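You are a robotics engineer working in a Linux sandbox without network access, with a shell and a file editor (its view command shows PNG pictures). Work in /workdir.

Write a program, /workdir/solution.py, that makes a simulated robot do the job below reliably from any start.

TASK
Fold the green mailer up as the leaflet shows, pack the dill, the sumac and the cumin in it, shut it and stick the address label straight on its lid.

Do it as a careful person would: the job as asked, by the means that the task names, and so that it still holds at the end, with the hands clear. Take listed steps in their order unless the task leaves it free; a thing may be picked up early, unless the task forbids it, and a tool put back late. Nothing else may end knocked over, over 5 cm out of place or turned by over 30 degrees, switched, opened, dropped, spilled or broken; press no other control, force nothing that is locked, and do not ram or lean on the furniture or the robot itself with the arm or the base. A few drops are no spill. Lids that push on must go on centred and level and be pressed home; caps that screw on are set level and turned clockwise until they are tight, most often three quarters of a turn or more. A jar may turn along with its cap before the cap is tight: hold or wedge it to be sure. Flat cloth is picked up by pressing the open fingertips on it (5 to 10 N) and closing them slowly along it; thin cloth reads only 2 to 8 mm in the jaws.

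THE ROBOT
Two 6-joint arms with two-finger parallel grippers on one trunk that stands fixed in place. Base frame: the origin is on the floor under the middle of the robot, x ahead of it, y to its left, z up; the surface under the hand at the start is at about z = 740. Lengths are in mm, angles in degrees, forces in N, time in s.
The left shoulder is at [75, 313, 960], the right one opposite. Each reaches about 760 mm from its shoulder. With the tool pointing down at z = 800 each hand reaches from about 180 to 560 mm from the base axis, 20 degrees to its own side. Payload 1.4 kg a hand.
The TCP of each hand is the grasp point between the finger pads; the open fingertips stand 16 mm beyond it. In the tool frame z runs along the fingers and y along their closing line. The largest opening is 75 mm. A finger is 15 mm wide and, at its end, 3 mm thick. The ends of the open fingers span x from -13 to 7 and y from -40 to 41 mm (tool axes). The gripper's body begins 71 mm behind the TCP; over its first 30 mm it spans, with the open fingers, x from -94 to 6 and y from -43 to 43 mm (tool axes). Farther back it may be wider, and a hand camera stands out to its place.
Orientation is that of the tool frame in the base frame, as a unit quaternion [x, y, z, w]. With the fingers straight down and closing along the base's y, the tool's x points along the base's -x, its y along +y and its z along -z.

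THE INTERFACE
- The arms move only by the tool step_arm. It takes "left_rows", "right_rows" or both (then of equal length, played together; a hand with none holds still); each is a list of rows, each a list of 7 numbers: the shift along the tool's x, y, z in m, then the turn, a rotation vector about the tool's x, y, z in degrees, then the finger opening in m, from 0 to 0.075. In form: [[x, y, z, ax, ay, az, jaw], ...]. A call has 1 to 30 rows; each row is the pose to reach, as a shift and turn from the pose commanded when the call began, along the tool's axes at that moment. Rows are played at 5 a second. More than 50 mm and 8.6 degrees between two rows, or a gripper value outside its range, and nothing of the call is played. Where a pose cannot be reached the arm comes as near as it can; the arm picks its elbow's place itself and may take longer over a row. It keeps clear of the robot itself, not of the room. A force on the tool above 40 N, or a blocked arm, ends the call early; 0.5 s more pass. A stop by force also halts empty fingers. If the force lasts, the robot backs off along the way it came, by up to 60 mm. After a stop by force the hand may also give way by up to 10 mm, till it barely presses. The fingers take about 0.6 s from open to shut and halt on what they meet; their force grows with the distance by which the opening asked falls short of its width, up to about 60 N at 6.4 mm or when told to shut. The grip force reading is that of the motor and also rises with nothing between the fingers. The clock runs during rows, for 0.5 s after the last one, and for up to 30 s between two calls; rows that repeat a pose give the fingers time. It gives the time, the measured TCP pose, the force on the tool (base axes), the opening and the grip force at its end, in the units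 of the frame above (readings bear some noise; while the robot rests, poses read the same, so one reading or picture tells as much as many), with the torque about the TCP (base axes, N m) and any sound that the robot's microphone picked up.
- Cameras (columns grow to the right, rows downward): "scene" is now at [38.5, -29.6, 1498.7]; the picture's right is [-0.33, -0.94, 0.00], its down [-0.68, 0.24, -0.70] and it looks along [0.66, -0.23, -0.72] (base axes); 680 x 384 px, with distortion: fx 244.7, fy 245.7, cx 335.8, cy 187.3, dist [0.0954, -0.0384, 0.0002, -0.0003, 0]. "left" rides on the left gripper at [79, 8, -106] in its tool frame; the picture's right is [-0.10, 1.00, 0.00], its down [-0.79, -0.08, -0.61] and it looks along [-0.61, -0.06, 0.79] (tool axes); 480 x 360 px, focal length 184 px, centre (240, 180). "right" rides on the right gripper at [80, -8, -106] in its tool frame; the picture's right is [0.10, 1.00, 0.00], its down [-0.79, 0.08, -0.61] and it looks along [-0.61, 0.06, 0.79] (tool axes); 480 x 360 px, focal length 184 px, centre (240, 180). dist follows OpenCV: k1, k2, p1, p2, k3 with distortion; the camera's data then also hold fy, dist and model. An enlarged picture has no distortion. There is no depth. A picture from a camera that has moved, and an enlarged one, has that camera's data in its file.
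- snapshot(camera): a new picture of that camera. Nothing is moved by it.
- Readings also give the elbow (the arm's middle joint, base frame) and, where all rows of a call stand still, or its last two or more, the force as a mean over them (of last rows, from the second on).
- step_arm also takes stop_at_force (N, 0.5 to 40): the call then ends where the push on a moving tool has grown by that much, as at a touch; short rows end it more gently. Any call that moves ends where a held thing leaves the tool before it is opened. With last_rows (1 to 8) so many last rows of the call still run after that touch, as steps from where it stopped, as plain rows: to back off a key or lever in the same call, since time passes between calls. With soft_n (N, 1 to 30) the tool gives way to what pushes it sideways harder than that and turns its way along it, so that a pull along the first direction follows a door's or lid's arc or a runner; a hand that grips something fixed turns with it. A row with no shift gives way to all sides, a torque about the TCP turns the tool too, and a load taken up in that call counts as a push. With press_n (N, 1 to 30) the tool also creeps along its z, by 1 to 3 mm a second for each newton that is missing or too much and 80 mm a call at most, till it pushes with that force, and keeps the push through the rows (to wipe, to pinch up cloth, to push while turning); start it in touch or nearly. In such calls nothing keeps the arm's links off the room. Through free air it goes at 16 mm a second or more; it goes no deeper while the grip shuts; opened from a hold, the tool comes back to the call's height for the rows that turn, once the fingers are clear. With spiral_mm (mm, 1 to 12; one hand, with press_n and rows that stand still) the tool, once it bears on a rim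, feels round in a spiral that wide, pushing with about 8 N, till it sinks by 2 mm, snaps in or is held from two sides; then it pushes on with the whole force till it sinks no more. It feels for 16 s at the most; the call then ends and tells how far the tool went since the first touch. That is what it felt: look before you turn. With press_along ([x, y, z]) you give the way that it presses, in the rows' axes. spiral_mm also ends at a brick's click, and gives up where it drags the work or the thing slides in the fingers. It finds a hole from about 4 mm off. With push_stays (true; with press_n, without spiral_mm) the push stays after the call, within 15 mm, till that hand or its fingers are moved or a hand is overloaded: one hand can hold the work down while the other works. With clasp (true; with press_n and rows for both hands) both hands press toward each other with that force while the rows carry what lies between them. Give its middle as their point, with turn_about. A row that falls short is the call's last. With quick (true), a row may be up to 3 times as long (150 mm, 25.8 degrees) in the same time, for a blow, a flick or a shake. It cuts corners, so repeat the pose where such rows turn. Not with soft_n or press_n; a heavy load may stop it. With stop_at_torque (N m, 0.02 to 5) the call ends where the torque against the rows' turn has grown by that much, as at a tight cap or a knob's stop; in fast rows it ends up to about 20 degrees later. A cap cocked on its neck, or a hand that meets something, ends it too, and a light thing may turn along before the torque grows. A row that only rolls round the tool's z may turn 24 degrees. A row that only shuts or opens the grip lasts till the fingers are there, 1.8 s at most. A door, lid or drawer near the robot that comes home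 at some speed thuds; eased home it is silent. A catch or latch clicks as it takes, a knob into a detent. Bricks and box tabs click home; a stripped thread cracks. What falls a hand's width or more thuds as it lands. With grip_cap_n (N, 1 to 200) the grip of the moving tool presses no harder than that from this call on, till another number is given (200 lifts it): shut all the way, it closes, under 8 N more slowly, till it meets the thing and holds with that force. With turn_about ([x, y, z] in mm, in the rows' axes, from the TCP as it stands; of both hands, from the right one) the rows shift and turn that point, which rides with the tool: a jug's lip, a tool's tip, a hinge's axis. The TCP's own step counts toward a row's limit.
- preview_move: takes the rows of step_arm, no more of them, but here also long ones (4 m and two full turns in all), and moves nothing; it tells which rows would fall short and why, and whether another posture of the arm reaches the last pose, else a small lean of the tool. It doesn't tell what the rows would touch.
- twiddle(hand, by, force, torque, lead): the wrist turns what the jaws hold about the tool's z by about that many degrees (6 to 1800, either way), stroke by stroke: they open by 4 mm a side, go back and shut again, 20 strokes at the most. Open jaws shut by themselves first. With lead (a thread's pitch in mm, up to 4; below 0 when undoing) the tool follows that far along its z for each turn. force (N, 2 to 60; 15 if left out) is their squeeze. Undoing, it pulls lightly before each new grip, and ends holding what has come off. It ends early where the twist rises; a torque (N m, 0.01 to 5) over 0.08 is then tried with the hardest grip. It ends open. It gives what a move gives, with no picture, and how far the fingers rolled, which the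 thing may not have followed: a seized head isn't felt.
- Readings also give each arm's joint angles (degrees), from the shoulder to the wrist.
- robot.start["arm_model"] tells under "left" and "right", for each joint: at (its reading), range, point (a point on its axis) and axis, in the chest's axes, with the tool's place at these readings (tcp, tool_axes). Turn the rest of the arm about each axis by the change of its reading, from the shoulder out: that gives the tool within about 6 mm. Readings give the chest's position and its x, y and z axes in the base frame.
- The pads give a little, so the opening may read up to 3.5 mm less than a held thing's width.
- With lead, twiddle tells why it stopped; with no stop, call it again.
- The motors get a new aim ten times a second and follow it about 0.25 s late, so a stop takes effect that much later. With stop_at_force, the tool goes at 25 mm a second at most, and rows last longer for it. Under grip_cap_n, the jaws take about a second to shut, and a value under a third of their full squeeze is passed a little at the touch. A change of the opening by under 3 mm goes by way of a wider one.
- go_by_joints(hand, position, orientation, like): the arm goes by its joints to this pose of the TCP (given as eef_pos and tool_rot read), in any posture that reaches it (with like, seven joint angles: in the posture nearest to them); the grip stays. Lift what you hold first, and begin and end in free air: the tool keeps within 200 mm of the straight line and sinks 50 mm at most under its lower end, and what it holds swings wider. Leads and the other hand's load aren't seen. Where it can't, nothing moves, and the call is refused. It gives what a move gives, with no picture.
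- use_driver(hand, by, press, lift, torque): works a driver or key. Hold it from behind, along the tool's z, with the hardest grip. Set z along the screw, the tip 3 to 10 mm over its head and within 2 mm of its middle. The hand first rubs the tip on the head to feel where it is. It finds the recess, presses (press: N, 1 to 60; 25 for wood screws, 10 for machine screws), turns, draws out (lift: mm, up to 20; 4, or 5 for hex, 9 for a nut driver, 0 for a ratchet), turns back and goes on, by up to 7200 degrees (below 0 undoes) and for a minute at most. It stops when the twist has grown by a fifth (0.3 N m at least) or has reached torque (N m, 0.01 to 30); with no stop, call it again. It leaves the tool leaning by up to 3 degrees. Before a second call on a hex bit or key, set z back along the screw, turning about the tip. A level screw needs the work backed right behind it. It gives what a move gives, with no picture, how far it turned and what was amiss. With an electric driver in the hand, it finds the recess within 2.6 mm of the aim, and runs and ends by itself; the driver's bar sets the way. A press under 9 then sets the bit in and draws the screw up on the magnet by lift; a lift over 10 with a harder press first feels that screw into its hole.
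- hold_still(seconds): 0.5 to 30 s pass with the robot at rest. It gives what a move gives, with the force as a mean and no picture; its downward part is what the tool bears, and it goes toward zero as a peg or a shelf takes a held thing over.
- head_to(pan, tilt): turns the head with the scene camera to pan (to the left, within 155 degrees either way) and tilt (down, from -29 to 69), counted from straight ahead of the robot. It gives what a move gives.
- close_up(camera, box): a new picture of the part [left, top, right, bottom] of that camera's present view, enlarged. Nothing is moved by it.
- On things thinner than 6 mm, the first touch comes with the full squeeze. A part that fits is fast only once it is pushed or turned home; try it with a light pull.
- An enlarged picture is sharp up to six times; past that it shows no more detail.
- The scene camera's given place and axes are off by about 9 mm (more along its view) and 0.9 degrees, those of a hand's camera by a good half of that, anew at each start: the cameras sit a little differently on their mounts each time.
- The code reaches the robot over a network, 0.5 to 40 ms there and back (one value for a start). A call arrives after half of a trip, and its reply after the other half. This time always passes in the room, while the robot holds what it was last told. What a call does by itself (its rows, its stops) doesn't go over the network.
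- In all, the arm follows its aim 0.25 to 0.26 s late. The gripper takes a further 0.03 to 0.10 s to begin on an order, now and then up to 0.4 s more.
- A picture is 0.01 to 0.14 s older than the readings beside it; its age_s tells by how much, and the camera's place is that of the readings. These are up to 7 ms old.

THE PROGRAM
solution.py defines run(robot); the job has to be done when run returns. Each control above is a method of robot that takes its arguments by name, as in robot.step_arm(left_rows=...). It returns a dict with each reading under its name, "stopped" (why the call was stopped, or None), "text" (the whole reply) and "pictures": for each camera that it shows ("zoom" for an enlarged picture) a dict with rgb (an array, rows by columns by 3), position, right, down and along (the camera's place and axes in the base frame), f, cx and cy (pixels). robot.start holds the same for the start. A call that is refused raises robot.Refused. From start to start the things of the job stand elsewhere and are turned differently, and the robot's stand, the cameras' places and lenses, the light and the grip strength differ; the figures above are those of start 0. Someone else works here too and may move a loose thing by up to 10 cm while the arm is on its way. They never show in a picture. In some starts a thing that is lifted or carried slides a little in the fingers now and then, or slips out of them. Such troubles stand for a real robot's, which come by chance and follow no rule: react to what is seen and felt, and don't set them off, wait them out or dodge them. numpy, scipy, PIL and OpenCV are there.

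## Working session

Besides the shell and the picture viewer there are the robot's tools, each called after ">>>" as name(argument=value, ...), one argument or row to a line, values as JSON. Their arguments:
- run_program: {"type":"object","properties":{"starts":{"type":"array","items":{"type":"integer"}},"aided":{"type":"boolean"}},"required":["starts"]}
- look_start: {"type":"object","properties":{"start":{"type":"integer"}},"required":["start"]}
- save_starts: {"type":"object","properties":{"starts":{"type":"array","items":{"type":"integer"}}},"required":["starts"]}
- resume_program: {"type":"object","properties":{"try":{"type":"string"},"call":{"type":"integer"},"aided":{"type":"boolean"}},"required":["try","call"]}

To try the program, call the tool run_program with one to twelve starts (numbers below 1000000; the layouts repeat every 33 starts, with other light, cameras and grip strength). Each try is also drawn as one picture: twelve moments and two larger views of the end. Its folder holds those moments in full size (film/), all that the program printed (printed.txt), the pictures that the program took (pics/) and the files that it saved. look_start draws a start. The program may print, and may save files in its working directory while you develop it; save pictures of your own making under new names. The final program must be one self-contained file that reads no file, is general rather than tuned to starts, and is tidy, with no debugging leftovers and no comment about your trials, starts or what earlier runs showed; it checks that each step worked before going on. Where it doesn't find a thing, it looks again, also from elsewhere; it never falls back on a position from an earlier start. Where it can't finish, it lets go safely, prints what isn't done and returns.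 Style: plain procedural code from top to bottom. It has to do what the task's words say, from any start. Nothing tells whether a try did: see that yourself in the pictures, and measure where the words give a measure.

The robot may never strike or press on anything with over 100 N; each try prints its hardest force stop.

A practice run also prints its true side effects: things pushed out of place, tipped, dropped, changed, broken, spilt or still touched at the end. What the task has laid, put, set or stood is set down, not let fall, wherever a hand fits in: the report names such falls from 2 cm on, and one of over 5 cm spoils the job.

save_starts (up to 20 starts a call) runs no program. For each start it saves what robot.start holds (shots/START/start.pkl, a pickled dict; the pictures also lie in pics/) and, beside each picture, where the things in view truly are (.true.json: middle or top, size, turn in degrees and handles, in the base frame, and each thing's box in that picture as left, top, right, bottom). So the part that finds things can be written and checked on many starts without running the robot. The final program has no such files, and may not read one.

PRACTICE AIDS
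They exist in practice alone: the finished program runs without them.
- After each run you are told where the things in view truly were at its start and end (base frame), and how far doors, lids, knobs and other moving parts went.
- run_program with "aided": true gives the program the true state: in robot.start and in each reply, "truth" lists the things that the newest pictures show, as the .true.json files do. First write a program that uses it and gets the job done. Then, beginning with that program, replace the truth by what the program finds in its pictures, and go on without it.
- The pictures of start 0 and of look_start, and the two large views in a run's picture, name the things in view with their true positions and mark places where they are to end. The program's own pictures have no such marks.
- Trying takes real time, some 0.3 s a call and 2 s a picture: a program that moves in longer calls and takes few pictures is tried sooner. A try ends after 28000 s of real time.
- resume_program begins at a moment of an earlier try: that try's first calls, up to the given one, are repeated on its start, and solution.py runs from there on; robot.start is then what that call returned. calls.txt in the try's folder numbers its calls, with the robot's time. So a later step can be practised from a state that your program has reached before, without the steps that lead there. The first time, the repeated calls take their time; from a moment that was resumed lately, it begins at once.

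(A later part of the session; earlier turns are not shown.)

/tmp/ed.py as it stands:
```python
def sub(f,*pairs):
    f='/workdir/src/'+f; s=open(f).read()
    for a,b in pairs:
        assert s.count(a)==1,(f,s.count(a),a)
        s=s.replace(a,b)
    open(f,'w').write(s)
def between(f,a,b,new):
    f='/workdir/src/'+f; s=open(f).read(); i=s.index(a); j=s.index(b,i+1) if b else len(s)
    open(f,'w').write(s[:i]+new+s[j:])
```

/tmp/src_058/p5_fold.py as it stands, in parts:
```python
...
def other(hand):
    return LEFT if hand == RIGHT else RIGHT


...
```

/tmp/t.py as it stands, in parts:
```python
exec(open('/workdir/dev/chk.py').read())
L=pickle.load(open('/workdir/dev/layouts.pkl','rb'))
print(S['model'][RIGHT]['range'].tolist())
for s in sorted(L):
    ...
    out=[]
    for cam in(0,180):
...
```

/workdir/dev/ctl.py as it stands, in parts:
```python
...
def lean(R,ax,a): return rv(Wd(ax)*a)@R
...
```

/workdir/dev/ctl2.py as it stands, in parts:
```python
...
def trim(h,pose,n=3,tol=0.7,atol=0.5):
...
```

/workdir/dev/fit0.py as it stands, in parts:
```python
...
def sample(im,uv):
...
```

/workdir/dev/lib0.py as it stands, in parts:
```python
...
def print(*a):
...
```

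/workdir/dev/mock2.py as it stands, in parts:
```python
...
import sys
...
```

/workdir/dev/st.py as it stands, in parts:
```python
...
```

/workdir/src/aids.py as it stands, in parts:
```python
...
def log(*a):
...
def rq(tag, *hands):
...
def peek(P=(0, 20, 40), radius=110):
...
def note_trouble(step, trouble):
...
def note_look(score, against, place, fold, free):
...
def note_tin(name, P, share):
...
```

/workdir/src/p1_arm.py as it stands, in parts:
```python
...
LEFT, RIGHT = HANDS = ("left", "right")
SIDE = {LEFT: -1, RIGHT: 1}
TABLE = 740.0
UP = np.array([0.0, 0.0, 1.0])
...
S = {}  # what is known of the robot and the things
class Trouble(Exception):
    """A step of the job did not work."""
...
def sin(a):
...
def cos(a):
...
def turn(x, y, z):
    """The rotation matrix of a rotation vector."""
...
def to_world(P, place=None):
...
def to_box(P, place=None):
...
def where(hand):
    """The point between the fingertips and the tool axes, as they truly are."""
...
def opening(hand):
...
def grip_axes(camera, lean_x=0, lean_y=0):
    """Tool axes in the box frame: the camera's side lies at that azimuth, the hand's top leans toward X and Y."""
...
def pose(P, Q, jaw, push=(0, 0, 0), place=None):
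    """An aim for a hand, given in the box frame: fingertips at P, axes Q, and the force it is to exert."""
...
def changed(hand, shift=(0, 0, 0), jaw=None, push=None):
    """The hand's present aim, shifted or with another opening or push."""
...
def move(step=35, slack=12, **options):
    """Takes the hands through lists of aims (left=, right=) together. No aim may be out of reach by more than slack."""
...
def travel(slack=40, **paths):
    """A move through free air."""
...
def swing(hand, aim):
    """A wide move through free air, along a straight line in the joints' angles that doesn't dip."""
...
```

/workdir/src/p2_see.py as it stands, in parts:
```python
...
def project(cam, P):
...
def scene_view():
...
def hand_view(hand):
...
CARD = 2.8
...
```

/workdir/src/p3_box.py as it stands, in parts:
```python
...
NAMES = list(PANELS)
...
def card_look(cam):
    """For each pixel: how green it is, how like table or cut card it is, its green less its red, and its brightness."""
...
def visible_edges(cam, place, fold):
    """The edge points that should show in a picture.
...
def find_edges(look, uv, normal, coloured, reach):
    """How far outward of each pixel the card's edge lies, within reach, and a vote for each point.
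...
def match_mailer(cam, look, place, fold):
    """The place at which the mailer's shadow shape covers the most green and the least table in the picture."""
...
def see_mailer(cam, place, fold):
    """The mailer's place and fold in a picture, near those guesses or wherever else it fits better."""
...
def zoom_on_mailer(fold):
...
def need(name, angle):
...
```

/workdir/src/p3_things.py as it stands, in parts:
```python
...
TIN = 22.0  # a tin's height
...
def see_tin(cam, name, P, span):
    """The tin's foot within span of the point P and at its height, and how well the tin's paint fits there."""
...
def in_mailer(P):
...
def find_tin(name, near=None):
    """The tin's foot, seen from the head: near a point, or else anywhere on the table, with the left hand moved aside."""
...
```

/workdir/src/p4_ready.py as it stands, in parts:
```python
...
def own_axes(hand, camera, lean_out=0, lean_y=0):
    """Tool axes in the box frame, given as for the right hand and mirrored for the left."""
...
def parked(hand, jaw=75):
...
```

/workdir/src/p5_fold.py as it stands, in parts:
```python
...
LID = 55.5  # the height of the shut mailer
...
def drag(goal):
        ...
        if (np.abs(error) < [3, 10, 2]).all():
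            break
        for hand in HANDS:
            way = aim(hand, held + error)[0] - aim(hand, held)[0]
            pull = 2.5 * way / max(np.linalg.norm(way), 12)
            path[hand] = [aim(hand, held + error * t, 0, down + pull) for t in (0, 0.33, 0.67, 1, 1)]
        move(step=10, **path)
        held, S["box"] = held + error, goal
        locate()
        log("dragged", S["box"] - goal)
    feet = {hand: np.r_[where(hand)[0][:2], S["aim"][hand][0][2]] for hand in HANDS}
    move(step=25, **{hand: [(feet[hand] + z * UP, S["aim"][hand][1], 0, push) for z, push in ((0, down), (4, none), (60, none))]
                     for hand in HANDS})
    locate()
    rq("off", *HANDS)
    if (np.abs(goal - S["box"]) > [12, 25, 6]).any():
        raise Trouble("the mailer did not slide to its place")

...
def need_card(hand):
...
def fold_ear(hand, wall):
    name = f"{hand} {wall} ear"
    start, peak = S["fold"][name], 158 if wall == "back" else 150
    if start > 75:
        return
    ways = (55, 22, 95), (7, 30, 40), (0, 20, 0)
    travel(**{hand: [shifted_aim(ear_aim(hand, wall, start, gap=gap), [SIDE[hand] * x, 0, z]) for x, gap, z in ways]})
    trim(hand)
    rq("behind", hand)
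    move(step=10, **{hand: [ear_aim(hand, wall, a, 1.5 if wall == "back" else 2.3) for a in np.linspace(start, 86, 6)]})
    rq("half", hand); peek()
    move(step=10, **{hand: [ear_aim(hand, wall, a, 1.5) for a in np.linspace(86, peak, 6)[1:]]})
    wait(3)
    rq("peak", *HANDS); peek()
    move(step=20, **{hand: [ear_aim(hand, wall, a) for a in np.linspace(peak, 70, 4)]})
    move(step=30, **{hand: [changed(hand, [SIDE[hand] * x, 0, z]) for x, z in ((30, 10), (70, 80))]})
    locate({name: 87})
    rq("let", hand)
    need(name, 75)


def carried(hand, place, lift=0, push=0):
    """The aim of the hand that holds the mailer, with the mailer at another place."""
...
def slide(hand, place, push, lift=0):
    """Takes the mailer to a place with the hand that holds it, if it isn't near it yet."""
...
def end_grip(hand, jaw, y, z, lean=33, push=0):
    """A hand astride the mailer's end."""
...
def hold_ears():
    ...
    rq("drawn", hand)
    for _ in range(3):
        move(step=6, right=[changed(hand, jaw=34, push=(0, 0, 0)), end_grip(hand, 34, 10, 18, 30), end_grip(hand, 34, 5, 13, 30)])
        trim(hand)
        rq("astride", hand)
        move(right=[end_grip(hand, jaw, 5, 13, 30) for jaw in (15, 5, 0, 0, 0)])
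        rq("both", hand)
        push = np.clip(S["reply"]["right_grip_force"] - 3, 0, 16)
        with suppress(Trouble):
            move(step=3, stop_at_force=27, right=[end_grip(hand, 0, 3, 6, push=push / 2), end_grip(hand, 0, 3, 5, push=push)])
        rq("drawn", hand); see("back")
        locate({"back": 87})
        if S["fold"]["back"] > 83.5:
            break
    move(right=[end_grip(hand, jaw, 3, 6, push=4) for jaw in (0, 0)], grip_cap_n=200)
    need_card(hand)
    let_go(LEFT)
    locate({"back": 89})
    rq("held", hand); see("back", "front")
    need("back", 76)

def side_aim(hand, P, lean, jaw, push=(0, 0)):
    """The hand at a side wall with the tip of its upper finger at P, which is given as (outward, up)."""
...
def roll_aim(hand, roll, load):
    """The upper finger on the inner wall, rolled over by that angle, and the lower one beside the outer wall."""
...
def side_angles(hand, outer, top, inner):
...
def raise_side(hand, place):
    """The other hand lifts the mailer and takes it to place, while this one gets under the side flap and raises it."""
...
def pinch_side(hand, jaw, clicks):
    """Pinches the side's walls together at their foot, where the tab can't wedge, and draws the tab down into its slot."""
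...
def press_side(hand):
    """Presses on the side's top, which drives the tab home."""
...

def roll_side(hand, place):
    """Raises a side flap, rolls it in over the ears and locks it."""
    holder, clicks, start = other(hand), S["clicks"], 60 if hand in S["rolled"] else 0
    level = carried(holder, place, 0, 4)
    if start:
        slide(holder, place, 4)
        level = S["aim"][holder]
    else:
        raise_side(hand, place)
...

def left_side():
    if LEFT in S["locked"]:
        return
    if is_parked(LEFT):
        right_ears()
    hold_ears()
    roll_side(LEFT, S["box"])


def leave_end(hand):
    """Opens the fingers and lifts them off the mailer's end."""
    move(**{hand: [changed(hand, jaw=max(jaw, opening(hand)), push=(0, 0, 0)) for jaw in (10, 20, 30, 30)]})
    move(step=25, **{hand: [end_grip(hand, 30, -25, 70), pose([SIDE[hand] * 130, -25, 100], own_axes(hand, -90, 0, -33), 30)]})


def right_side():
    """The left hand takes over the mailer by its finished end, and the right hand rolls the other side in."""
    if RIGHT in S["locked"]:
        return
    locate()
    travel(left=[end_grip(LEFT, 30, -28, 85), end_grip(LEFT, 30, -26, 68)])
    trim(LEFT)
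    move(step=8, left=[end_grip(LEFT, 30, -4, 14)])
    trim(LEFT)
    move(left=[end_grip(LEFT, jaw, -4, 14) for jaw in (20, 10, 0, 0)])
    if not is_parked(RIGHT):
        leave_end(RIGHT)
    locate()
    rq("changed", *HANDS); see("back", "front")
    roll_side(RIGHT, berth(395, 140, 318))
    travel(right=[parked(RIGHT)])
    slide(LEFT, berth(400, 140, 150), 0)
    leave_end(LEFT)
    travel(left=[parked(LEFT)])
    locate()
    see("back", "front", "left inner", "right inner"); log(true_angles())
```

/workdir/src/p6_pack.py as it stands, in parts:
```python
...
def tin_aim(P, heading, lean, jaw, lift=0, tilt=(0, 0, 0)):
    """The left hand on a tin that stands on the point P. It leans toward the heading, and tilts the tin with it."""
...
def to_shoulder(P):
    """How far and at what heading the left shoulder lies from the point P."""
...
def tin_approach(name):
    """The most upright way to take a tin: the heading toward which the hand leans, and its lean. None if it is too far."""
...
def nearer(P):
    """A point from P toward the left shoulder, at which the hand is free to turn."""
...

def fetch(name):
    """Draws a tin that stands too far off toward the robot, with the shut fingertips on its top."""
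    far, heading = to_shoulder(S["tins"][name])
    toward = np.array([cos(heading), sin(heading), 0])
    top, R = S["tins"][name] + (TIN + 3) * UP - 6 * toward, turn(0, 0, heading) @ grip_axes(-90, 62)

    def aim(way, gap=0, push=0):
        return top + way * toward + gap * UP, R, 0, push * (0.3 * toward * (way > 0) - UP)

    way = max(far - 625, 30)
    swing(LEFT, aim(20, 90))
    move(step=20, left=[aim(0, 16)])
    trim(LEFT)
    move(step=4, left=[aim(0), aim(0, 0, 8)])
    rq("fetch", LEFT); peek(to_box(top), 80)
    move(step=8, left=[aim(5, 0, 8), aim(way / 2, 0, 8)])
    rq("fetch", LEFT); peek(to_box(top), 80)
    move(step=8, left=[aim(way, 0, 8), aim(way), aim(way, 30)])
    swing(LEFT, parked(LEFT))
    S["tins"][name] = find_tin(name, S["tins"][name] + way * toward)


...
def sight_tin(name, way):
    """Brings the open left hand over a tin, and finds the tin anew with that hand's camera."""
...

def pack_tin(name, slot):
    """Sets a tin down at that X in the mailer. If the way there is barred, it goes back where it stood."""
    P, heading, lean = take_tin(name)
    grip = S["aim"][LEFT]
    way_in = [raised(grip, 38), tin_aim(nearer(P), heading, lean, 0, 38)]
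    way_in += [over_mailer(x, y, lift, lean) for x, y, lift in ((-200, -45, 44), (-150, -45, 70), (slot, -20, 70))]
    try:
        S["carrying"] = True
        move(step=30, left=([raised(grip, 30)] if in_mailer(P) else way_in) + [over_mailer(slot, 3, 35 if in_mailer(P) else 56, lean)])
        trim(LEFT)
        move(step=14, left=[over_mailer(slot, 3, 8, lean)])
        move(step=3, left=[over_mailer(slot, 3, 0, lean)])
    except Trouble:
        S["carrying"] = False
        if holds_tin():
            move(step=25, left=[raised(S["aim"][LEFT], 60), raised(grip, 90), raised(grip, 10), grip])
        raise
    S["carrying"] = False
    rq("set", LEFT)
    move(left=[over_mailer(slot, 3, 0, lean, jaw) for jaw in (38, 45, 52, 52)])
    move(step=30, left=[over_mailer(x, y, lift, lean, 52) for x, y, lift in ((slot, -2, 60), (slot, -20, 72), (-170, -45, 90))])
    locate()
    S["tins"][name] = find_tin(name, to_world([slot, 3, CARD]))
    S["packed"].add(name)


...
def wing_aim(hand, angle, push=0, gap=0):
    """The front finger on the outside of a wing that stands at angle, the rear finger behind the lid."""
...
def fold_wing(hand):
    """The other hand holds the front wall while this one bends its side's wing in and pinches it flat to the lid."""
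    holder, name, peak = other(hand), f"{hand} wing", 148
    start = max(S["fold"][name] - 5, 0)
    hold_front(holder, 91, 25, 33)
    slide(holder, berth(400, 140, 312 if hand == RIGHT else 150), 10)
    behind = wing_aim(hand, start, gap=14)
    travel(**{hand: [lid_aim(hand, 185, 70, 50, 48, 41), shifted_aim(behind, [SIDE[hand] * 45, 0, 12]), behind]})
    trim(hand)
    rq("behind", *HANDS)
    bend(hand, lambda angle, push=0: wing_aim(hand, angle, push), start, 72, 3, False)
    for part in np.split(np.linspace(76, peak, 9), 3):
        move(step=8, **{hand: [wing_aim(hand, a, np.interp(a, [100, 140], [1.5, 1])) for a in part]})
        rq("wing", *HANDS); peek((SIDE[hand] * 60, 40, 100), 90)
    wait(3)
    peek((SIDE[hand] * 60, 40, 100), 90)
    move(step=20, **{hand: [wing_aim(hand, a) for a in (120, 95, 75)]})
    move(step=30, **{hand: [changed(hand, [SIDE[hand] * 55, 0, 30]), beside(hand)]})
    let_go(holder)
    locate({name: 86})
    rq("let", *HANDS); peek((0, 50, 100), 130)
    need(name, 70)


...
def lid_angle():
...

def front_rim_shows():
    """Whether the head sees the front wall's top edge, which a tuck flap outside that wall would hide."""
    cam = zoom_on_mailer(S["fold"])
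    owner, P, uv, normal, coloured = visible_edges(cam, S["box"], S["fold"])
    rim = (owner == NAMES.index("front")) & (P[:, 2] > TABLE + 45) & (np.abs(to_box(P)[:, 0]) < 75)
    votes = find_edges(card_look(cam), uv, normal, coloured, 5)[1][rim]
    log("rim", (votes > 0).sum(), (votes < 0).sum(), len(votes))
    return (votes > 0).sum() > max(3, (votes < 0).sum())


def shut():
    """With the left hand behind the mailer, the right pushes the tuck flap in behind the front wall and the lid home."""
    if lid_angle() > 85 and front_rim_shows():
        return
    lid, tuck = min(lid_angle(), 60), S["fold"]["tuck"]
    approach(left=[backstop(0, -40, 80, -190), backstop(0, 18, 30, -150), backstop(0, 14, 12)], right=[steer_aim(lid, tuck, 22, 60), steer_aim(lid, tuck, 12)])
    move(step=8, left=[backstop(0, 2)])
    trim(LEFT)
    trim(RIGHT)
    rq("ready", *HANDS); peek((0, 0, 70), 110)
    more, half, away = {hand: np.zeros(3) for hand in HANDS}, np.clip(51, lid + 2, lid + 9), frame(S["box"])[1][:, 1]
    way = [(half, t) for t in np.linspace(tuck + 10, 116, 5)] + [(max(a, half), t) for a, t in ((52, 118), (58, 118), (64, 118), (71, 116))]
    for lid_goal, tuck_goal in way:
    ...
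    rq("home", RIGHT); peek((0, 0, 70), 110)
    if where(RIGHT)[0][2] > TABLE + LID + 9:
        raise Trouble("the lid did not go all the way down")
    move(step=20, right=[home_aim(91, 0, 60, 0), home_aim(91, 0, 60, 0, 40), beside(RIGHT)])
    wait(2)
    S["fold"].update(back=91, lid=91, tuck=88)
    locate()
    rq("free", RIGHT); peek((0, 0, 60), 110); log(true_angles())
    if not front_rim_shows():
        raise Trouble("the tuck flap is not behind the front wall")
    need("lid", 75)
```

```bash
cd /workdir; W=210 python3 dev/st.py 067 left_side 134 | head -60
```

```text
## start134 left_side from 199
look#202 148/1 front=89
#206 one R[91 22 28] e[1 -1 0] F[-4 3 -1] op2.8 g9
#208 drawn R[90 16 18] e[0 -3 2] F[1 -2 6] op3.3 g5
#210 astride R[90 4 13] e[1 -1 0] F[4 -3 1] op34.0 g0
#211 both R[90 5 13] e[0 0 0] F[3 -3 1] op2.9 g10
#212 drawn R[89 3 6] e[0 0 1] F[2 -2 9] op3.1 g6 | look#213 134/1 back=86
#217 held R[90 4 7] e[1 1 1] F[2 -2 2] 
#219 lifted L[-229 -16 57] e[-1 -4 1] F[1 0 1] R[96 2 79] e[7 -2 0] F[0 0 -2] op1.9 g57
#221 under L[-183 -15 90] e[4 -3 3] F[-1 0 -2] R[94 -1 75] e[5 -4 -1] F[4 -3 0] op1.9 g57 | look#224 174/4 front=80 back=79 left top=9 left inner=7 box[392 113 -92]
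#224 up L[-104 -32 57] e[0 0 1] F[-2 3 -2] op55.9 g0 R[89 4 12] e[-10 9 6] F[3 -2 11] r[2 3 -1] 
TROUBLE #224 left_side the left outer crease stands at only -0 degrees | look#232 235/8 left top=0 left inner=0 | look#237 173/3 box[397 116 -89]
#237 hold L[-61 -50 24] e[-2 3 -2] F[2 2 10] | look#239 177/2 back=75 box[374 104 -90] | look#242 137/1 front=90
#247 one R[90 21 27] e[0 -2 -1] F[-4 3 0] op2.3 g30
#249 drawn R[90 21 23] e[0 2 7] F[2 -7 17] op2.3 g30
#250 astride R[90 5 13] e[1 0 0] F[0 1 1] op34.6 g0
#251 both R[89 5 13] e[0 0 0] F[0 0 0] op2.8 g7
#252 drawn R[89 5 7] e[0 2 2] F[3 -3 11] op2.8 g8 | look#253 135/1 back=83
#256 astride R[89 6 14] e[0 1 1] F[4 -2 1] op34.0 g0
#257 both R[90 5 13] e[1 0 0] F[4 -2 1] op2.7 g8
#258 drawn R[89 4 5] e[-1 1 0] F[4 -4 12] op3.1 g6 | look#259 129/1 back=85
#263 held R[89 5 6] e[0 2 0] F[1 1 5] 
#265 lifted L[-227 -13 57] e[1 -1 1] F[3 -3 0] R[94 2 78] e[4 -1 -1] F[1 0 -2] 
#267 under L[-187 -13 89] e[1 -1 1] F[-1 0 -3] R[90 1 75] e[1 -1 -1] F[6 -2 1] | look#270 187/1 left outer=89 left top=5 left inner=5 box[376 106 -89]
#270 up L[-112 -9 58] e[1 0 2] F[-2 3 -2] op56.7 g0 R[88 4 6] e[-3 4 0] F[1 -1 8] 
#272 rolled L[-77 -6 10] e[2 -2 -1] F[-1 -2 2] op37.0 g0 R[89 5 6] e[-3 5 0] F[-4 3 4] 
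#274 low L[-78 -7 8] e[2 -2 -1] F[-1 -1 3] op36.3 g0
 #276 TEXT stopped in row 8 (right hand): the force on the tool passed its limit at 40 N (the readings are from after the stop); the commanded pose is now the measured one
 #276 STOPPED stopped in row 8 (right hand): the force on the tool passed its limit at 40 N (the readings are from after the stop); the commanded pose is now the measured one
TROUBLE #276 left_side stopped in row 8 (right hand): the force on the tool passed its limit at 40 N (the readings are from after the stop); the commanded pose is now the measured one | look#285 247/10 left top
#292 hold L[-61 -51 25] e[-1 -1 -1] F[1 3 3] | look#295 93/9 front=89 back=82
#297 one R[88 25 27] e[-1 2 -1] F[4 -4 1] op2.8 g9
#299 drawn R[88 25 22] e[-2 6 6] F[1 -2 10] op2.8 g6
#302 astride R[90 5 13] e[0 0 0] F[-3 4 -1] op34.1 g0
#303 both R[89 4 13] e[-1 -1 0] F[4 -3 0] op2.6 g28
#304 drawn R[90 2 7] e[0 -1 2] F[3 -3 24] op2.6 g28
#308 astride R[90 6 13] e[0 1 0] F[-3 2 -2] op33.9 g0
#309 both R[89 6 13] e[0 1 0] F[-1 0 0] op2.6 g20
#310 drawn R[91 2 6] e[1 -1 1] F[1 -2 22] op2.5 g22 | look#315 80/54 back=87 box[386 108 -90] | look#317 77/54 | look#319 77/54 | look#321 79/54
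TROUBLE #322 left_side the mailer was not found
UNREACH left [-232.2 -73.8 238.9] [-19.2 -5 106 86 63.5 -108.6] 4.7 | look#330 165/27 front=79 back=78 left outer=84 left top=-0 | look#332 157/15 box[391 107 -92] | look#337 141/8 back=75 box[391 112 -86]
#337 hold L[-60 -52 27] e[-1 3 1] F[0 -2 9] | look#339 159/8 front=81 box[372 104 -90] | look#342 107/11 box[388 101 -92]
#347 one R[90 23 29] e[0 0 1] F[3 -2 1] op2.5 g22
#349 drawn R[90 22 25] e[0 3 9] F[2 -7 18] op2.5 g22
#351 astride R[89 5 13] e[0 0 0] F[3 -2 2] op34.6 g0
#352 both R[88 6 13] e[-1 1 0] F[0 1 2] op3.0 g5
#353 drawn R[89 5 6] e[-1 2 1] F[0 -1 9] op3.0 g6 | look#354 102/11 back=84 lid=-0 | look#358 108/27 front=78 box[394 101 -95]
#358 held R[89 4 6] e[-1 1 0] F[2 -1 7] op3.0 g6
 #360 TEXT stopped in row 24 (left hand): the force on the tool passed its limit at 40 N (the readings are from after the stop); the commanded pose is now the measured one
 #360 STOPPED stopped in row 24 (left hand): the force on the tool passed its limit at 40 N (the readings are from after the stop); the commanded pose is now the measured one
TROUBLE #360 left_side stopped in row 24 (left hand): the force on the tool passed its limit at 40 N (the readings are from after the stop); the commanded pose is now the measured one | look#369 197/23 back=79 
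#376 hold L[-61 -51 26] e[-2 1 0] F[2 4 2] | look#378 155/12 front=81 back=75 box[375 102 -91] | look#381 115/7 front=89
#385 one R[90 23 27] e[0 0 -1] F[-2 2 0] op2.7 g9
#387 drawn R[90 20 19] e[0 1 3] F[1 -3 10] op2.6 g6
#389 astride R[90 6 13] e[0 1 0] F[-1 1 -1] op33.8 g0
#390 both R[88 6 13] e[-1 1 0] F[0 0 0] op2.4 g18
#391 drawn R[89 4 5] e[0 1 0] F[1 -2 21] op2.7 g20 | look#392 98/8 back=84 | look#396 106/44
#396 held R[88 6 6] e[-2 3 0] F[-1 2 4] op2.4 g18
#399 rolled L[-81 -9 11] e[-2 -5 1] F[-4 -7 14] r[0 2 -3] op52.0 g53 R[90 6 6] e[1 3 0] F[0 2 2] op3.0 g18
#402 low L[-80 -6 10] e[0 -2 0] F[-3 -13 24] r[-1 1 -2] op51.4 g50
```

```bash
cd /workdir; cat dev/ed.py; cat > /tmp/e1.py <<'EOF'
exec(open('dev/ed.py').read())
between('p3_box.py','def locate(expected=None):','def need(name','''def side_angles(hand, outer, top, inner):
    return {f"{hand} outer": outer, f"{hand} top": top, f"{hand} inner": inner}


def locate(*changes):
    """Finds the mailer from the head, with the angles of its three long creases.

    Each change gives angles that some creases may have come to, the likeliest first. They may also stand as before.
    """
    loose = [side_angles(hand, *angles) for hand in S["rolled"] - S["locked"] for angles in (SPRUNG, ROLLED)]
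    changes, last = [*changes, {}, *loose], S["box"]
    free = {"front", "back", "lid"}.union(*changes)
    S["play"] = {name: 6 if name in free else 0.3 if name == "base" else 1.2 for name in NAMES}
    for _ in range(4):
        guesses = [{**S["fold"], **change} for change in changes]
        zoom = zoom_on_mailer(guesses[0])
        fits = [see_mailer(zoom, S["box"], guess) for k, guess in enumerate(guesses) if guess not in guesses[:k]]
        score, against, place, fold = max(fits, key=lambda fit: fit[0] + 5 * (fit is fits[0]))
        note_look(score, against, place, fold, free)
        if score > max(35, 2 * against):
            moved, S["box"] = np.linalg.norm(place[:2] - S["box"][:2]), place
            if moved < 35:
                S["fold"].update({name: fold[name] for name in free})
                return
        else:
            cam = scene_view()
            S["box"] = match_mailer(cam, card_look(cam), S["box"], guesses[0])
    S["box"] = last
    raise Trouble("the mailer was not found")


''')
EOF
python3 /tmp/e1.py; sed -n 1,40p src/p3_box.py; sed -n '/^def note_look/,/^def /p' src/aids.py; sed -n '/^def dev_run/,$p' src/aids.py; grep -n "def need" -A3 src/p3_box.py; cat dev/build.py
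```

```text
def sub(f,*pairs):
    f='/workdir/src/'+f; s=open(f).read()
    for a,b in pairs:
        assert s.count(a)==1,(f,s.count(a),a)
        s=s.replace(a,b)
    open(f,'w').write(s)
def between(f,a,b,new):
    f='/workdir/src/'+f; s=open(f).read(); i=s.index(a); j=s.index(b,i+1) if b else len(s)
    open(f,'w').write(s[:i]+new+s[j:])


# ---------------------------------------------------------------- the mailer's panels

# The right half of the flat blank. For each panel: the panel that it hangs on, the x or y of its crease,
# the angles that the crease can take, and the panel's corners.
MIDDLE_PANELS = {
    "base": (None, 46.5, (0, 56), [(93, -46.5), (93, 46.5)]),
    "front": ("base", -46.5, (-10, 96), [(0, -87.5), (5.5, -89), (9.5, -93), (11, -98.5), (89.5, -98.5), (89.5, -46.5)]),
    "back": ("base", 46.5, (-6, 110), [(89.5, 46.5), (89.5, 99)]),
    "lid": ("back", 99, (-15, 94), [(81.7, 99), (81.7, 188)]),
    "tuck": ("lid", 188, (-10, 120), [(77, 188), (77, 213), (75.3, 221.5), (70.7, 228.3), (64, 232.8), (56, 234.5)])}
SIDE_PANELS = {
    "front ear": ("front", 89.5, (-20, 130), [(89.5, -96.5), (106, -96), (131, -81), (131, -52.5), (127.5, -49), (89.5, -49)]),
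    "back ear": ("back", 89.5, (-20, 130), [(89.5, 49), (127.5, 49), (131, 52.5), (131, 81.5), (106, 96.5), (89.5, 96.7)]),
    "outer": ("base", 93, (0, 92), [(93, -47.7), (145.7, -47.7), (145.7, 47.7), (93, 47.7)]),
    "top": ("outer", 145.7, (0, 92), [(145.7, -43.5), (152.8, -43.2), (152.8, 43.2), (145.7, 43.5)]),
    "inner": ("top", 152.8, (0, 110), [(152.8, -43.2), (202.5, -40.5), (202.5, 40.5), (152.8, 43.2)]),
    "wing": ("lid", 81.7, (-45, 120), [(81.7, 101), (94, 104.5), (100, 108), (112, 119), (125, 139), (125, 166), (81.7, 181)])}


def all_panels():
    panels = {}
    for name, (parent, y, span, half) in MIDDLE_PANELS.items():
        axis = (-1, 0, 0) if name in ("base", "front") else (1, 0, 0)
        corners = half + [(-x, y) for x, y in half[::-1] if x]
        panels[name] = dict(parent=parent, hinge=(0, y), axis=axis, span=span, corners=corners)
    for hand, side in SIDE.items():
        for name, (parent, x, span, corners) in SIDE_PANELS.items():
            panels[f"{hand} {name}"] = dict(parent=parent if parent in panels else f"{hand} {parent}", hinge=(side * x, 0),
                                            axis=(0, -side, 0), span=span, corners=[(side * x, y) for x, y in corners[::side]])
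    for name, p in panels.items():
        p.update(hinge=np.r_[p["hinge"], CARD / 2], axis=np.array(p["axis"], float), corners=np.insert(p["corners"], 2, 0.0, 1),
                 line=[name] + (panels[p["parent"]]["line"] if p["parent"] else []))
    return panels


PANELS = all_panels()
NAMES = list(PANELS)

def note_look(score, against, place, fold, free):
    import sys
    out = []
    if 'dev_frame' in S:
        e = place - true_place(); T = {LONG[k]: v for k, v in true_angles().items()}
        if (np.abs(e) > [3.5, 3, 2]).any(): out.append('PLACE' + fmt(e))
        out += ['%s:%.0f/%.0f' % (n, fold[n], T[n]) for n in free if n in T and abs(fold[n] - T[n]) > (4.5 if n in ('back', 'lid', 'front', 'tuck') else 11)]
    else:
        last = DEV.setdefault('seen', {})
        for n in free:
            if abs(fold[n] - last.get(n, 0)) > 2.5: last[n] = fold[n]; out.append('%s=%.0f' % (n, fold[n]))
        if np.abs(place - last.get('box', 0)).max() > 2.5: last['box'] = place; out.append('box' + fmt(place))
    if out or score < 60 or against > .3 * score: log('    look#%d %d/%d' % (DEV['calls'], score, against), *out)
    pickle.dump(dict(call=DEV['calls'], box=S['box'], fold=dict(S['fold']), free=free, place=place, seen=fold), open('l_%04d.pkl' % DEV['calls'], 'wb'))


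def note_tin(name, P, share):
def dev_run(robot, names, resume=None):
    global wake_up
    if resume:
        DEV['calls'] = resume[0]
        state, DEV['truth'] = pickle.loads(zlib.decompress(base64.b64decode(resume[1])))
        DEV['fresh'] = set()
        wake_up = lambda robot: S.update(state, robot=robot)
    table = {s[0].__name__: s for s in STEPS}
    STEPS[:] = [table.get(n) or (globals()[n], 1, (), n) for n in names]
    try:
        _run(Counted(robot))
    except Exception:
        import traceback; log(traceback.format_exc()[-900:])


def note_trouble(step, trouble):
    log('TROUBLE #%d' % DEV['calls'], step.__name__, trouble)
    if not isinstance(trouble, Trouble):
        import traceback; log(traceback.format_exc()[-600:])
    if 'wide' in S: peek((0, 20, 40), 170)


def note_look(score, against, place, fold, free):
    import sys
    out = []
    if 'dev_frame' in S:
        e = place - true_place(); T = {LONG[k]: v for k, v in true_angles().items()}
        if (np.abs(e) > [3.5, 3, 2]).any(): out.append('PLACE' + fmt(e))
        out += ['%s:%.0f/%.0f' % (n, fold[n], T[n]) for n in free if n in T and abs(fold[n] - T[n]) > (4.5 if n in ('back', 'lid', 'front', 'tuck') else 11)]
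    else:
        last = DEV.setdefault('seen', {})
        for n in free:
            if abs(fold[n] - last.get(n, 0)) > 2.5: last[n] = fold[n]; out.append('%s=%.0f' % (n, fold[n]))
        if np.abs(place - last.get('box', 0)).max() > 2.5: last['box'] = place; out.append('box' + fmt(place))
    if out or score < 60 or against > .3 * score: log('    look#%d %d/%d' % (DEV['calls'], score, against), *out)
    pickle.dump(dict(call=DEV['calls'], box=S['box'], fold=dict(S['fold']), free=free, place=place, seen=fold), open('l_%04d.pkl' % DEV['calls'], 'wb'))


def note_tin(name, P, share):
    t = DEV['truth'].get(name) if 'dev_frame' in S else None
    log('    ', name, fmt(P), '%.2f' % share, 'e' + fmt(P - mine(np.array(t['centre']) - [0, 0, 11])) if t else '')


def note_label(place, agree):
    t = DEV['truth'].get('address label') if 'dev_frame' in S else None
    log('     label', fmt(place), '%.2f' % agree, 'e' + fmt(place[:2] - mine(np.array(t['centre']))[:2]) if t else '')


def note_frame():
    t = true_box()
    if t is not None:
        S['dev_frame'] = (t, S['box'].copy())
    log('frame', S['box'], 'true', t, 'head', S['head'], 'edge', S['edge'][0], S['edge'][1] * 57)


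def mine(P):
    t, m = S['dev_frame']
    return to_world(to_box(P, t), m)


def true_place():
    t = true_box()
    return np.r_[mine([t[0], t[1], TABLE])[:2], t[2] - S['dev_frame'][0][2] + S['dev_frame'][1][2]]


LONG = {'fw': 'front', 'bw': 'back', 'lid': 'lid', 'tuck': 'tuck'}
for _h in HANDS:
    for _a, _b in (('fe', 'front ear'), ('be', 'back ear'), ('ow', 'outer'), ('wt', 'top'), ('iw', 'inner'), ('wg', 'wing')):
        LONG[_h[0] + _a] = _h + ' ' + _b


def log_label():
    t = DEV['truth'].get('address label')
    if t and 'dev_frame' in S: log('     label', fmt(to_box(mine(np.array(t['centre'])))), 'yaw', t['yaw'] - true_box()[2], 'tilt', t['tilt'], 'z', fmt(np.array(t['foot_top_z']) - 740), {k: v for k, v in t.items() if k not in ('name', 'centre', 'size', 'yaw', 'tilt', 'foot_top_z', 'box')} or '')
278:def need(name, angle):
279-    if S["fold"][name] < angle:
280-        raise Trouble(f"the {name} crease stands at only {S['fold'][name]:.0f} degrees")
281-
"""build.py stage1,stage2,... [run folder prefix:mark]  -> solution.py (dev build)"""
import sys,glob,pickle,py_compile,os
os.chdir('/workdir')
src=''.join(open(f).read() for f in sorted(glob.glob('src/p[0-8]*.py')))+open('src/aids.py').read()
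if os.path.exists('src/x.py'): src+='\n\n'+open('src/x.py').read()
res=None
if len(sys.argv)>2:
    d,m=sys.argv[2].split(':'); d=sorted(glob.glob('runs/%s*'%d))[-1]; res=pickle.load(open('%s/mark_%s.pkl'%(d,m),'rb'))
    import base64,zlib,numpy as np
    unpack=lambda r:pickle.loads(zlib.decompress(base64.b64decode(r[1])))
    state,truth=unpack(res)
    if 'dev_frame' not in state:
        t=np.array(pickle.load(open('dev/layouts.pkl','rb'))[int(d.split('start')[1])%33]['place'],float)
        state['dev_frame']=(t,unpack(pickle.load(open(d+'/mark_survey.pkl','rb')))[0]['box'])
    res=(int(sys.argv[3]) if len(sys.argv)>3 else res[0],base64.b64encode(zlib.compress(pickle.dumps((state,truth)))).decode())
    print('resume try',d.split('/')[1],'call',res[0])
st=sys.argv[1]
if '..' in st or st=='all':
    ns={}; exec(src,ns); names=[f[0].__name__ for f in ns['STEPS']]
    out=[]
    for s in st.split(','):
        if s=='all': out+=names
        elif '..' in s:
            a,b=s.split('..'); out+=names[names.index(a) if a else 0:names.index(b)+1 if b else None]
        else: out.append(s)
    st=','.join(out)
src+='\n\n_run = run\n\n\ndef run(robot):\n    dev_run(robot, %r, %r)\n'%(st.split(','),res)
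open('solution.py','w').write(src); py_compile.compile('solution.py'); os.system('date')
```

```bash
cd /workdir; cat > /tmp/e2.py <<'EOF'
exec(open('dev/ed.py').read())
sub('p3_box.py',('''(125, 166), (81.7, 181)])}
''','''(125, 166), (81.7, 181)])}
ROLLED, SPRUNG = (89.5, 81, 98), (52, 56, 58)  # a side's three creases when it is rolled in, and when it has sprung out again
'''))
sub('p5_fold.py',('''def side_angles(hand, outer, top, inner):
    return {f"{hand} outer": outer, f"{hand} top": top, f"{hand} inner": inner}


''',''))
between('p5_fold.py','def roll_side(hand, place):','def left_side():','''def leave_end(hand):
    """Opens the fingers and lifts them off the mailer's end."""
    wide = 30 if opening(hand) < 40 else 70
    move(**{hand: [changed(hand, jaw=max(jaw, opening(hand)), push=(0, 0, 0)) for jaw in (10, 20, wide, wide)]})
    move(step=25, **{hand: [end_grip(hand, wide, -25, 70), pose([SIDE[hand] * 130, -25, 100], own_axes(hand, -90, 0, -33), wide)]})


def roll_side(hand, place):
    """Raises a side flap, rolls it in over the ears and locks it."""
    holder, clicks, start = other(hand), S["clicks"], 60 if hand in S["rolled"] else 0
    level = carried(holder, place, 0, 4)
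    if start:
        slide(holder, place, 4)
        level = S["aim"][holder]
    else:
        raise_side(hand, place)
    S["rolled"].add(hand)
    S["fold"].update(side_angles(hand, *SPRUNG))
    for jaw in (9.3, 8.6, 10):
        if start:
            travel(**{hand: [side_aim(hand, P, lean, 67) for P, lean in (((110, 125), 25), ((135, 100), 46))]})
        try:
            rolls = [roll_aim(hand, roll, np.interp(roll, [100, 150], [3.2, 0])) for roll in range(start, 151, 10)]
            move(step=6, **{hand: [roll_aim(hand, start, 1.5)] + rolls})
            move(**{holder: [level]})
            rq("rolled", *HANDS); peek((SIDE[hand] * 80, 0, 40), 90)
            if opening(hand) > 45:
                raise Trouble("the inner wall stands edgeways in the jaws")
            pinch_side(hand, jaw, clicks)
            if S["clicks"] == clicks:
                press_side(hand)
        except Trouble as trouble:
            note_trouble(roll_side, trouble)
            print(f"Trouble in rolling the {hand} side: {trouble}.")
            leave_end(hand)
            need_card(holder)
            locate()
        if S["clicks"] > clicks:
            break
        start = 60
    leave_end(hand)
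    if S["clicks"] == clicks:
        locate()
        need(f"{hand} inner", 80)
        print(f"The {hand} side stays rolled in, but no click was heard.")
    S["fold"].update(side_angles(hand, *ROLLED), **{f"{hand} {wall} ear": 89.4 for wall in ("front", "back")})
    S["locked"].add(hand)


''')
s=open('src/p5_fold.py').read()
i=s.rindex('def leave_end(hand):'); j=s.index('def right_side():')
assert s.count('def leave_end')==2
open('src/p5_fold.py','w').write(s[:i]+s[j:])
sub('p5_fold.py',('''        locate()
        need(f"{hand} inner", 80)''','''        locate(side_angles(hand, *ROLLED))
        need(f"{hand} inner", 80)'''))

between('p6_pack.py','def fetch(name):','def pack_tin(','''def sight_tin(name):
    """Finds a tin anew with the camera of the left hand, which is over it."""
    P = S["tins"][name]
    trim(LEFT)
    seen, share = see_tin(hand_view(LEFT)[0], name, P, 40)
    note_tin(name, seen, share)
    if share > 0.3 and np.linalg.norm(seen - P) < (15 if in_mailer(P) else 32):
        S["tins"][name] = seen
    elif not in_mailer(P):
        raise Trouble(f"the {name} is not where it was seen")


def fetch(name):
    """Draws a tin that stands too far off toward the robot, with the shut fingertips on its top."""
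    far, heading = to_shoulder(S["tins"][name])
    toward, R = np.array([cos(heading), sin(heading), 0]), turn(0, 0, heading) @ grip_axes(-90, 62)

    def aim(way, gap=0, push=0):
        return S["tins"][name] + (way - 6) * toward + (TIN + 3 + gap) * UP, R, 0, push * (0.3 * toward * (way > 0) - UP)

    swing(LEFT, aim(20, 90))
    move(step=20, left=[aim(15, 30)])
    sight_tin(name)
    move(step=10, left=[aim(0, 16)])
    trim(LEFT)
    move(step=4, left=[aim(0), aim(0, 0, 8)])
    for way in np.arange(12, max(far - 625, 30) + 11, 12):
        rq("fetch", LEFT)
        if where(LEFT)[0][2] < aim(0, -11)[0][2]:
            break
        move(step=6, left=[aim(way, 0, 8)])
    peek(to_box(aim(way)[0]), 80)
    move(step=8, left=[changed(LEFT, [0, 0, z], push=(0, 0, 0)) for z in (0, 30)])
    swing(LEFT, parked(LEFT))
    S["tins"][name] = find_tin(name, S["tins"][name] + way * toward)


def over_mailer(x, y, lift, lean, jaw=0):
    return tin_aim(to_world([x, y, CARD]), S["box"][2] + 180, lean, jaw, lift, (-8, min(0, 26 - lean), 0))


def at_tin(P, way, jaw, lift=0):
    return over_mailer(*to_box(P)[:2], lift, way[1], jaw) if in_mailer(P) else tin_aim(P, *way, jaw, lift)


def holds_tin():
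    move(left=[changed(LEFT, jaw=0)] * 2)
    return 18 < opening(LEFT) < 48


def take_tin(name):
    """Grips a tin, after drawing it nearer if need be. Gives the tin's foot, and the hand's heading and lean."""
    for _ in range(5):
        P, way = S["tins"][name], tin_approach(name)
        if in_mailer(P):
            travel(left=[over_mailer(-170, -45, 90, 20, 58), over_mailer(to_box(P)[0], -20, 75, 20, 58), at_tin(P, way, 58, 55)])
        elif way:
            travel(left=[tin_aim(nearer(P), *way, 66, 90), tin_aim(P, *way, 66, 60), tin_aim(P, *way, 66, 32)])
        if way:
            sight_tin(name)
        P, way, jaw = S["tins"][name], tin_approach(name), S["aim"][LEFT][2]
        if way:
            move(step=12, left=[at_tin(P, way, jaw, 30), at_tin(P, way, jaw)])
            move(left=[at_tin(P, way, jaw) for jaw in (50, 42, 34)])
            if not holds_tin():
                raise Trouble(f"the hand missed the {name}")
            rq("tin", LEFT)
            return P, *way
        fetch(name)
    raise Trouble(f"the {name} is out of reach")


''')
sub('p6_pack.py',('''    behind = wing_aim(hand, start, gap=14)
''','''    behind, held = wing_aim(hand, start, gap=14), S["box"] - where(holder)[0] * [1, 1, 0]
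'''),('''    for part in np.split(np.linspace(76, peak, 9), 3):
''','''    for part in np.split(np.linspace(76, peak, 9), 3):
        S["box"] = held + where(holder)[0] * [1, 1, 0]
'''),('''    locate({name: 86})
''','''    locate({name: 86}, {name: 55})
'''),('need(name, 70)','need(name, 75)'))
between('p6_pack.py','def front_rim_shows():','def shut():','''def check_shut():
    """Makes sure that no wing stands out beside the lid, and that the tuck flap doesn't hide the front wall's top edge."""
    cam = zoom_on_mailer(S["fold"])
    look = card_look(cam)
    for hand in HANDS:
        green = sample(look, project(cam, to_world([(SIDE[hand] * x, y, LID) for x in (108, 114) for y in (-14, -7, 0)])))[:, 0].mean()
        log("wing", hand, green)
        if green > 0.7:
            raise Trouble(f"the {hand} wing is outside")
    owner, P, uv, normal, coloured = visible_edges(cam, S["box"], S["fold"])
    rim = (owner == NAMES.index("front")) & (P[:, 2] > TABLE + 45) & (np.abs(to_box(P)[:, 0]) < 75)
    votes = find_edges(look, uv, normal, coloured, 5)[1][rim]
    log("rim", (votes > 0).sum(), (votes < 0).sum(), len(votes))
    if (votes > 0).sum() <= max(3, (votes < 0).sum()):
        raise Trouble("the tuck flap is not behind the front wall")


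''')
sub('p6_pack.py',('''    if lid_angle() > 85 and front_rim_shows():
        return
''','''    with suppress(Trouble):
        need("lid", 85)
        check_shut()
        return
'''),('''    if not front_rim_shows():
        raise Trouble("the tuck flap is not behind the front wall")
    need("lid", 75)''','''    need("lid", 75)
    check_shut()'''))
EOF
python3 /tmp/e2.py; grep -n "front_rim_shows\|sight_tin" src/*.py; cat src/p7_label.py
```

```text
src/p6_pack.py:39:def sight_tin(name):
src/p6_pack.py:61:    sight_tin(name)
src/p6_pack.py:98:            sight_tin(name)


# ---------------------------------------------------------------- the label

SPOT = np.array([19.0, 2.0])  # where the leaflet shows the label's middle
FREE = 61.0  # so much of the label stands out of the pinch


def feeder_aim(place, camera, lean, jaw, y=0, z=0, back=0):
    """The right hand at the label's free end, with its pads aimed at the feeder's lip."""
    Q = grip_axes(camera, 0, -lean)
    return pose(np.array([0, y - 14, place[3] + z]) - (8 + back) * Q[:, 2], Q, jaw, place=place)


def label_approach(place):
    """The camera's side and the flattest lean with which the right hand gets at the label's free end."""
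    for camera, lean in [(0, 60), (0, 55), (0, 50), (180, 60), (180, 55), (180, 50), (0, 45), (180, 45), (0, 40), (180, 40)]:
        ways = [feeder_aim(place, camera, lean, 30, *way) for way in ((0, 0, 0), (0, 0, 35), (0, 60, 25), (10, 60, 0))]
        if all(q is not None and q[2] < 168 for q in (reach(RIGHT, aim) for aim in ways)):
            return camera, lean
    raise Trouble("the label is out of reach")


def turn_mailer():
    """Turns the mailer toward the right hand, for when that has to take the label with its wrist turned over."""
    Q = own_axes(RIGHT, 0, 30, -20)
    for _ in range(4):
        short = -70 - S["box"][2]
        if short < 5:
            return
        start, end = (fingertip([70, y - 54, 22], Q) for y in (-12, 120 * sin(short)))
        travel(right=[raised(start, 80), start])
        move(step=8, right=[end, end])
        travel(right=[changed(RIGHT, d) for d in ([0, -15, 0], [0, -15, 70], [110, -15, 80])])
        locate()
        log("turned", S["box"])
    raise Trouble("the mailer would not turn")


def take_label():
    """Pinches the label's free end and peels it off the feeder."""
    travel(left=[parked(LEFT)], right=[parked(RIGHT)])
    place = find_label()
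    camera, lean = label_approach(place)
    if camera:
        turn_mailer()
    wide = 14 + 42 * cos(lean)
    log("label", place, camera, lean)

    def aim(*way):
        return feeder_aim(place, camera, lean, *way)

    swing(RIGHT, aim(wide, 0, 60, 25))
    for back, reaches in ((35, (24, 14, 8, 4, 2)), (18, (10, 5, 3))):
        move(step=15, right=[aim(wide, 0, 0, back)] * 2)
        cam = hand_view(RIGHT)[0]
        place, agree = fit_rim(cam, paper(cam, to_world(place[3] * UP, place), 3), label_rim, place, [8, 8, 4, 8], reaches)
        log("seen", place, agree)
    if agree < 0.4:
        raise Trouble("the label is not where it was seen")
    # The hand draws back as it closes, so that the lower finger lifts the label's end straight up and doesn't jam on it.
    deep = 11 * cos(lean) / sin(lean)
    move(step=6, right=[aim(wide, 0, 0, 14), aim(wide, 0, 0, -deep)])
    trim(RIGHT)
    rq("deep", RIGHT); lpeek(place)
    move(right=[aim(12 + 22 * t, 0, 0, -deep * t) for t in np.linspace(1, 0, 7)])
    trim(RIGHT)
    rq("raised", RIGHT); lpeek(place)
    move(right=[aim(jaw) for jaw in (6, 0, 0, 0)])
    rq("pinched", RIGHT); lpeek(place)
    S["label"], S["camera side"] = "hand", camera
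    move(step=5, right=[aim(0, 6, 14), aim(0, 15, 40), aim(0, 10, 60)])
    rq("peeled", RIGHT); lpeek(place)


def laying_aim(grip, slope, gap=0, jaw=0, out=0):
    """The right hand holding the label so that its far end is on its spot and it rises at that slope."""
    camera, lean, (x, y, yaw) = grip
    Q = turn(0, 0, yaw)
    return pose([SPOT[0] + x, SPOT[1] + 35 + y, LID + gap] + Q @ [0, -FREE * cos(slope) - out, FREE * sin(slope)], Q @ grip_axes(camera, 0, -lean), jaw)


def presser(x, y, gap=0, push=0):
    return fingertip([x, y, LID + gap], own_axes(LEFT, 0, 42, 0), -push * UP)


def label_in_hand(camera):
    """Shows the label to the head. Gives by how much its far end and its heading are off, as (x, y, yaw)."""
    views = [(yaw, lean) for yaw in ((35, 55) if camera else (60, 48, 36)) for lean in (62, 52)]
    aims = [(laying_aim((camera, lean, (10, -15, yaw)), 90 - lean, 35), lean) for yaw, lean in views]
    for aim, lean in [view for view in aims if reach(RIGHT, view[0]) is not None][:3]:
        swing(RIGHT, aim)
        tip, R = where(RIGHT)
        axes = R @ grip_axes(camera, 0, -lean).T @ turn(lean - 90, 0, 0)

        def rim(x):
            (P, N), Q = rectangle(50, 70), axes @ turn(x[3], 0, 0) @ turn(0, 0, x[2])
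            return tip + (P + [x[0], x[1] + FREE - 35, 0]) @ Q.T, N @ Q.T

        middle = tip + axes @ [0, FREE - 35, 0]
        zoom = scene_zoom(middle, 70)
        x, agree = fit_rim(zoom, paper(zoom, middle, 3), rim, [0, 0, 0, -3], [6, 6, 8, 3], (24, 12, 5, 3))
        log("in hand", x, agree); log_label()
        if agree > 0.35:
            return np.array([x[0] - FREE * sin(x[2]), x[1], x[2]])
    return None


def laying_lean(camera):
    """The flattest lean with which the right hand can lay the label."""
    for lean in range(60, 29, -5):
        aims = [laying_aim((camera, lean, np.zeros(3)), 7, gap, 7, out) for gap, out in ((0, 28), (70, 0))]
        if all(reach(RIGHT, aim) is not None for aim in aims):
            return lean
    raise Trouble("the lid is out of reach")


def lay_label():
    """Lays the label on the lid from its far end on. The left hand holds it there while the right lets go."""
    camera, (x, y) = S["camera side"], SPOT
    error = label_in_hand(camera)
    if error is None:
        if see_label(S["feeder"], 16)[1] > 0.5:
            S["label"] = "feeder"
            raise Trouble("the label stayed on its feeder")
        print("The label does not show in the hand; it is laid as it was gripped.")
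        error = np.zeros(3)
    locate()
    lean = laying_lean(camera)
    grip, slope = (camera, lean, -error), 90 - lean
    log("grip", grip)
    swing(RIGHT, laying_aim(grip, slope, 35))
    move(step=8, right=[laying_aim(grip, slope, 10)])
    trim(RIGHT)
    lpeek()
    S["label"] = "lid"
    move(step=4, right=[laying_aim(grip, a) for a in np.linspace(slope, 7, 3)])
    rq("laid", RIGHT); lpeek()
    travel(left=[presser(x - 90, 20, 50), presser(x, y + 18, 14)])
    move(step=5, left=[presser(x, y + 18), presser(x, y + 18, 0, 6)])
    rq("pinned", *HANDS); lpeek()
    move(right=[laying_aim(grip, 7, 3, 7)] * 3)
    move(step=4, right=[laying_aim(grip, 7, 3, 7, 25)])
    rq("drawn", *HANDS); lpeek()
    move(step=15, left=[presser(x, y + 18), presser(x - 50, y + 18, 30)])
    travel(right=[pose([side, -50, LID + z], grip_axes(camera, 0, -slant), 7) for side, z, slant in ((22, 35, lean - 12), (100, 65, 22))])


def put_label_on():
    if S["label"] == "feeder":
        take_label()
    if S["label"] == "hand":
        lay_label()


def press_label():
    """Presses the label down all over, and checks that it lies straight on the shut lid."""
    x, y = SPOT
    swing(RIGHT, parked(RIGHT))
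    locate()
    travel(left=[presser(x - 40, y, 30), presser(x, y + 31, 10)])
    trim(LEFT)
    for dx, way in ((0, 1), (-17, -1), (17, 1)):
        dabs = [(dy, gap, push) for dy in np.linspace(31, -31, 10) * way for gap, push in ((7, 0), (0, 0), (0, 6), (0, 6), (0, 0), (7, 0))]
        move(step=8, left=[presser(x + dx, y + dy, gap, push) for dy, gap, push in dabs])
        rq("rubbed", *HANDS)
    travel(left=[presser(-60, 0, 50), parked(LEFT)])
    locate()
    need("lid", 70)
    place, agree = see_label([*to_world([x, y, 0])[:2], S["box"][2], LID], 24)
    log("final", to_box(to_world([0, 0, 0], place)), place[2] - S["box"][2], agree); log_label(); log(true_angles())
    if agree < 0.5 or abs(place[2] - S["box"][2]) > 6:
        raise Trouble("the label does not lie straight on the lid")
```

```bash
cd /workdir; grep -n "locate\|front_rim\|sight_tin\|hand_view" dev/mock*.py dev/mk.sh | cut -c1-200; cat dev/mk.sh
```

```text
dev/mockx.py:9:  find_tin=lambda n,near=None:find_tins()[n] if near is None else near,hand_view=lambda h:(None,None),fit_rim=lambda c,i,r,x,*a:(np.array(x,float),1),see_tin=lambda c,n,P,s:(P,1),
dev/mockx.py:10:  holds_tin=lambda:True,front_rim_shows=lambda:True,fit_arm=lambda *a:np.ones(9),calibration_shot=lambda h,s:s.append(0),see_label=lambda p,r:(np.array(p),1),true_angles=dict)
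dev/mockx.py:11:def locate(expected=None):
dev/mockx.py:15:ns['locate']=locate
#!/bin/bash
# mk.sh tag starts... : filtered dry run
t=$1; shift
sed "s#/tmp/mock'#/tmp/mock$t'#g" /workdir/dev/mock2.py > /tmp/mock2$t.py
python3 /tmp/mock2$t.py "$@" 2>&1 | grep -v -E "^  --|wrist wrist|put_label_on card|lower_lid card|press_label card|_wing card|^The mailer is" | cut -c1-150 | uniq > /tmp/m$t.txt
```

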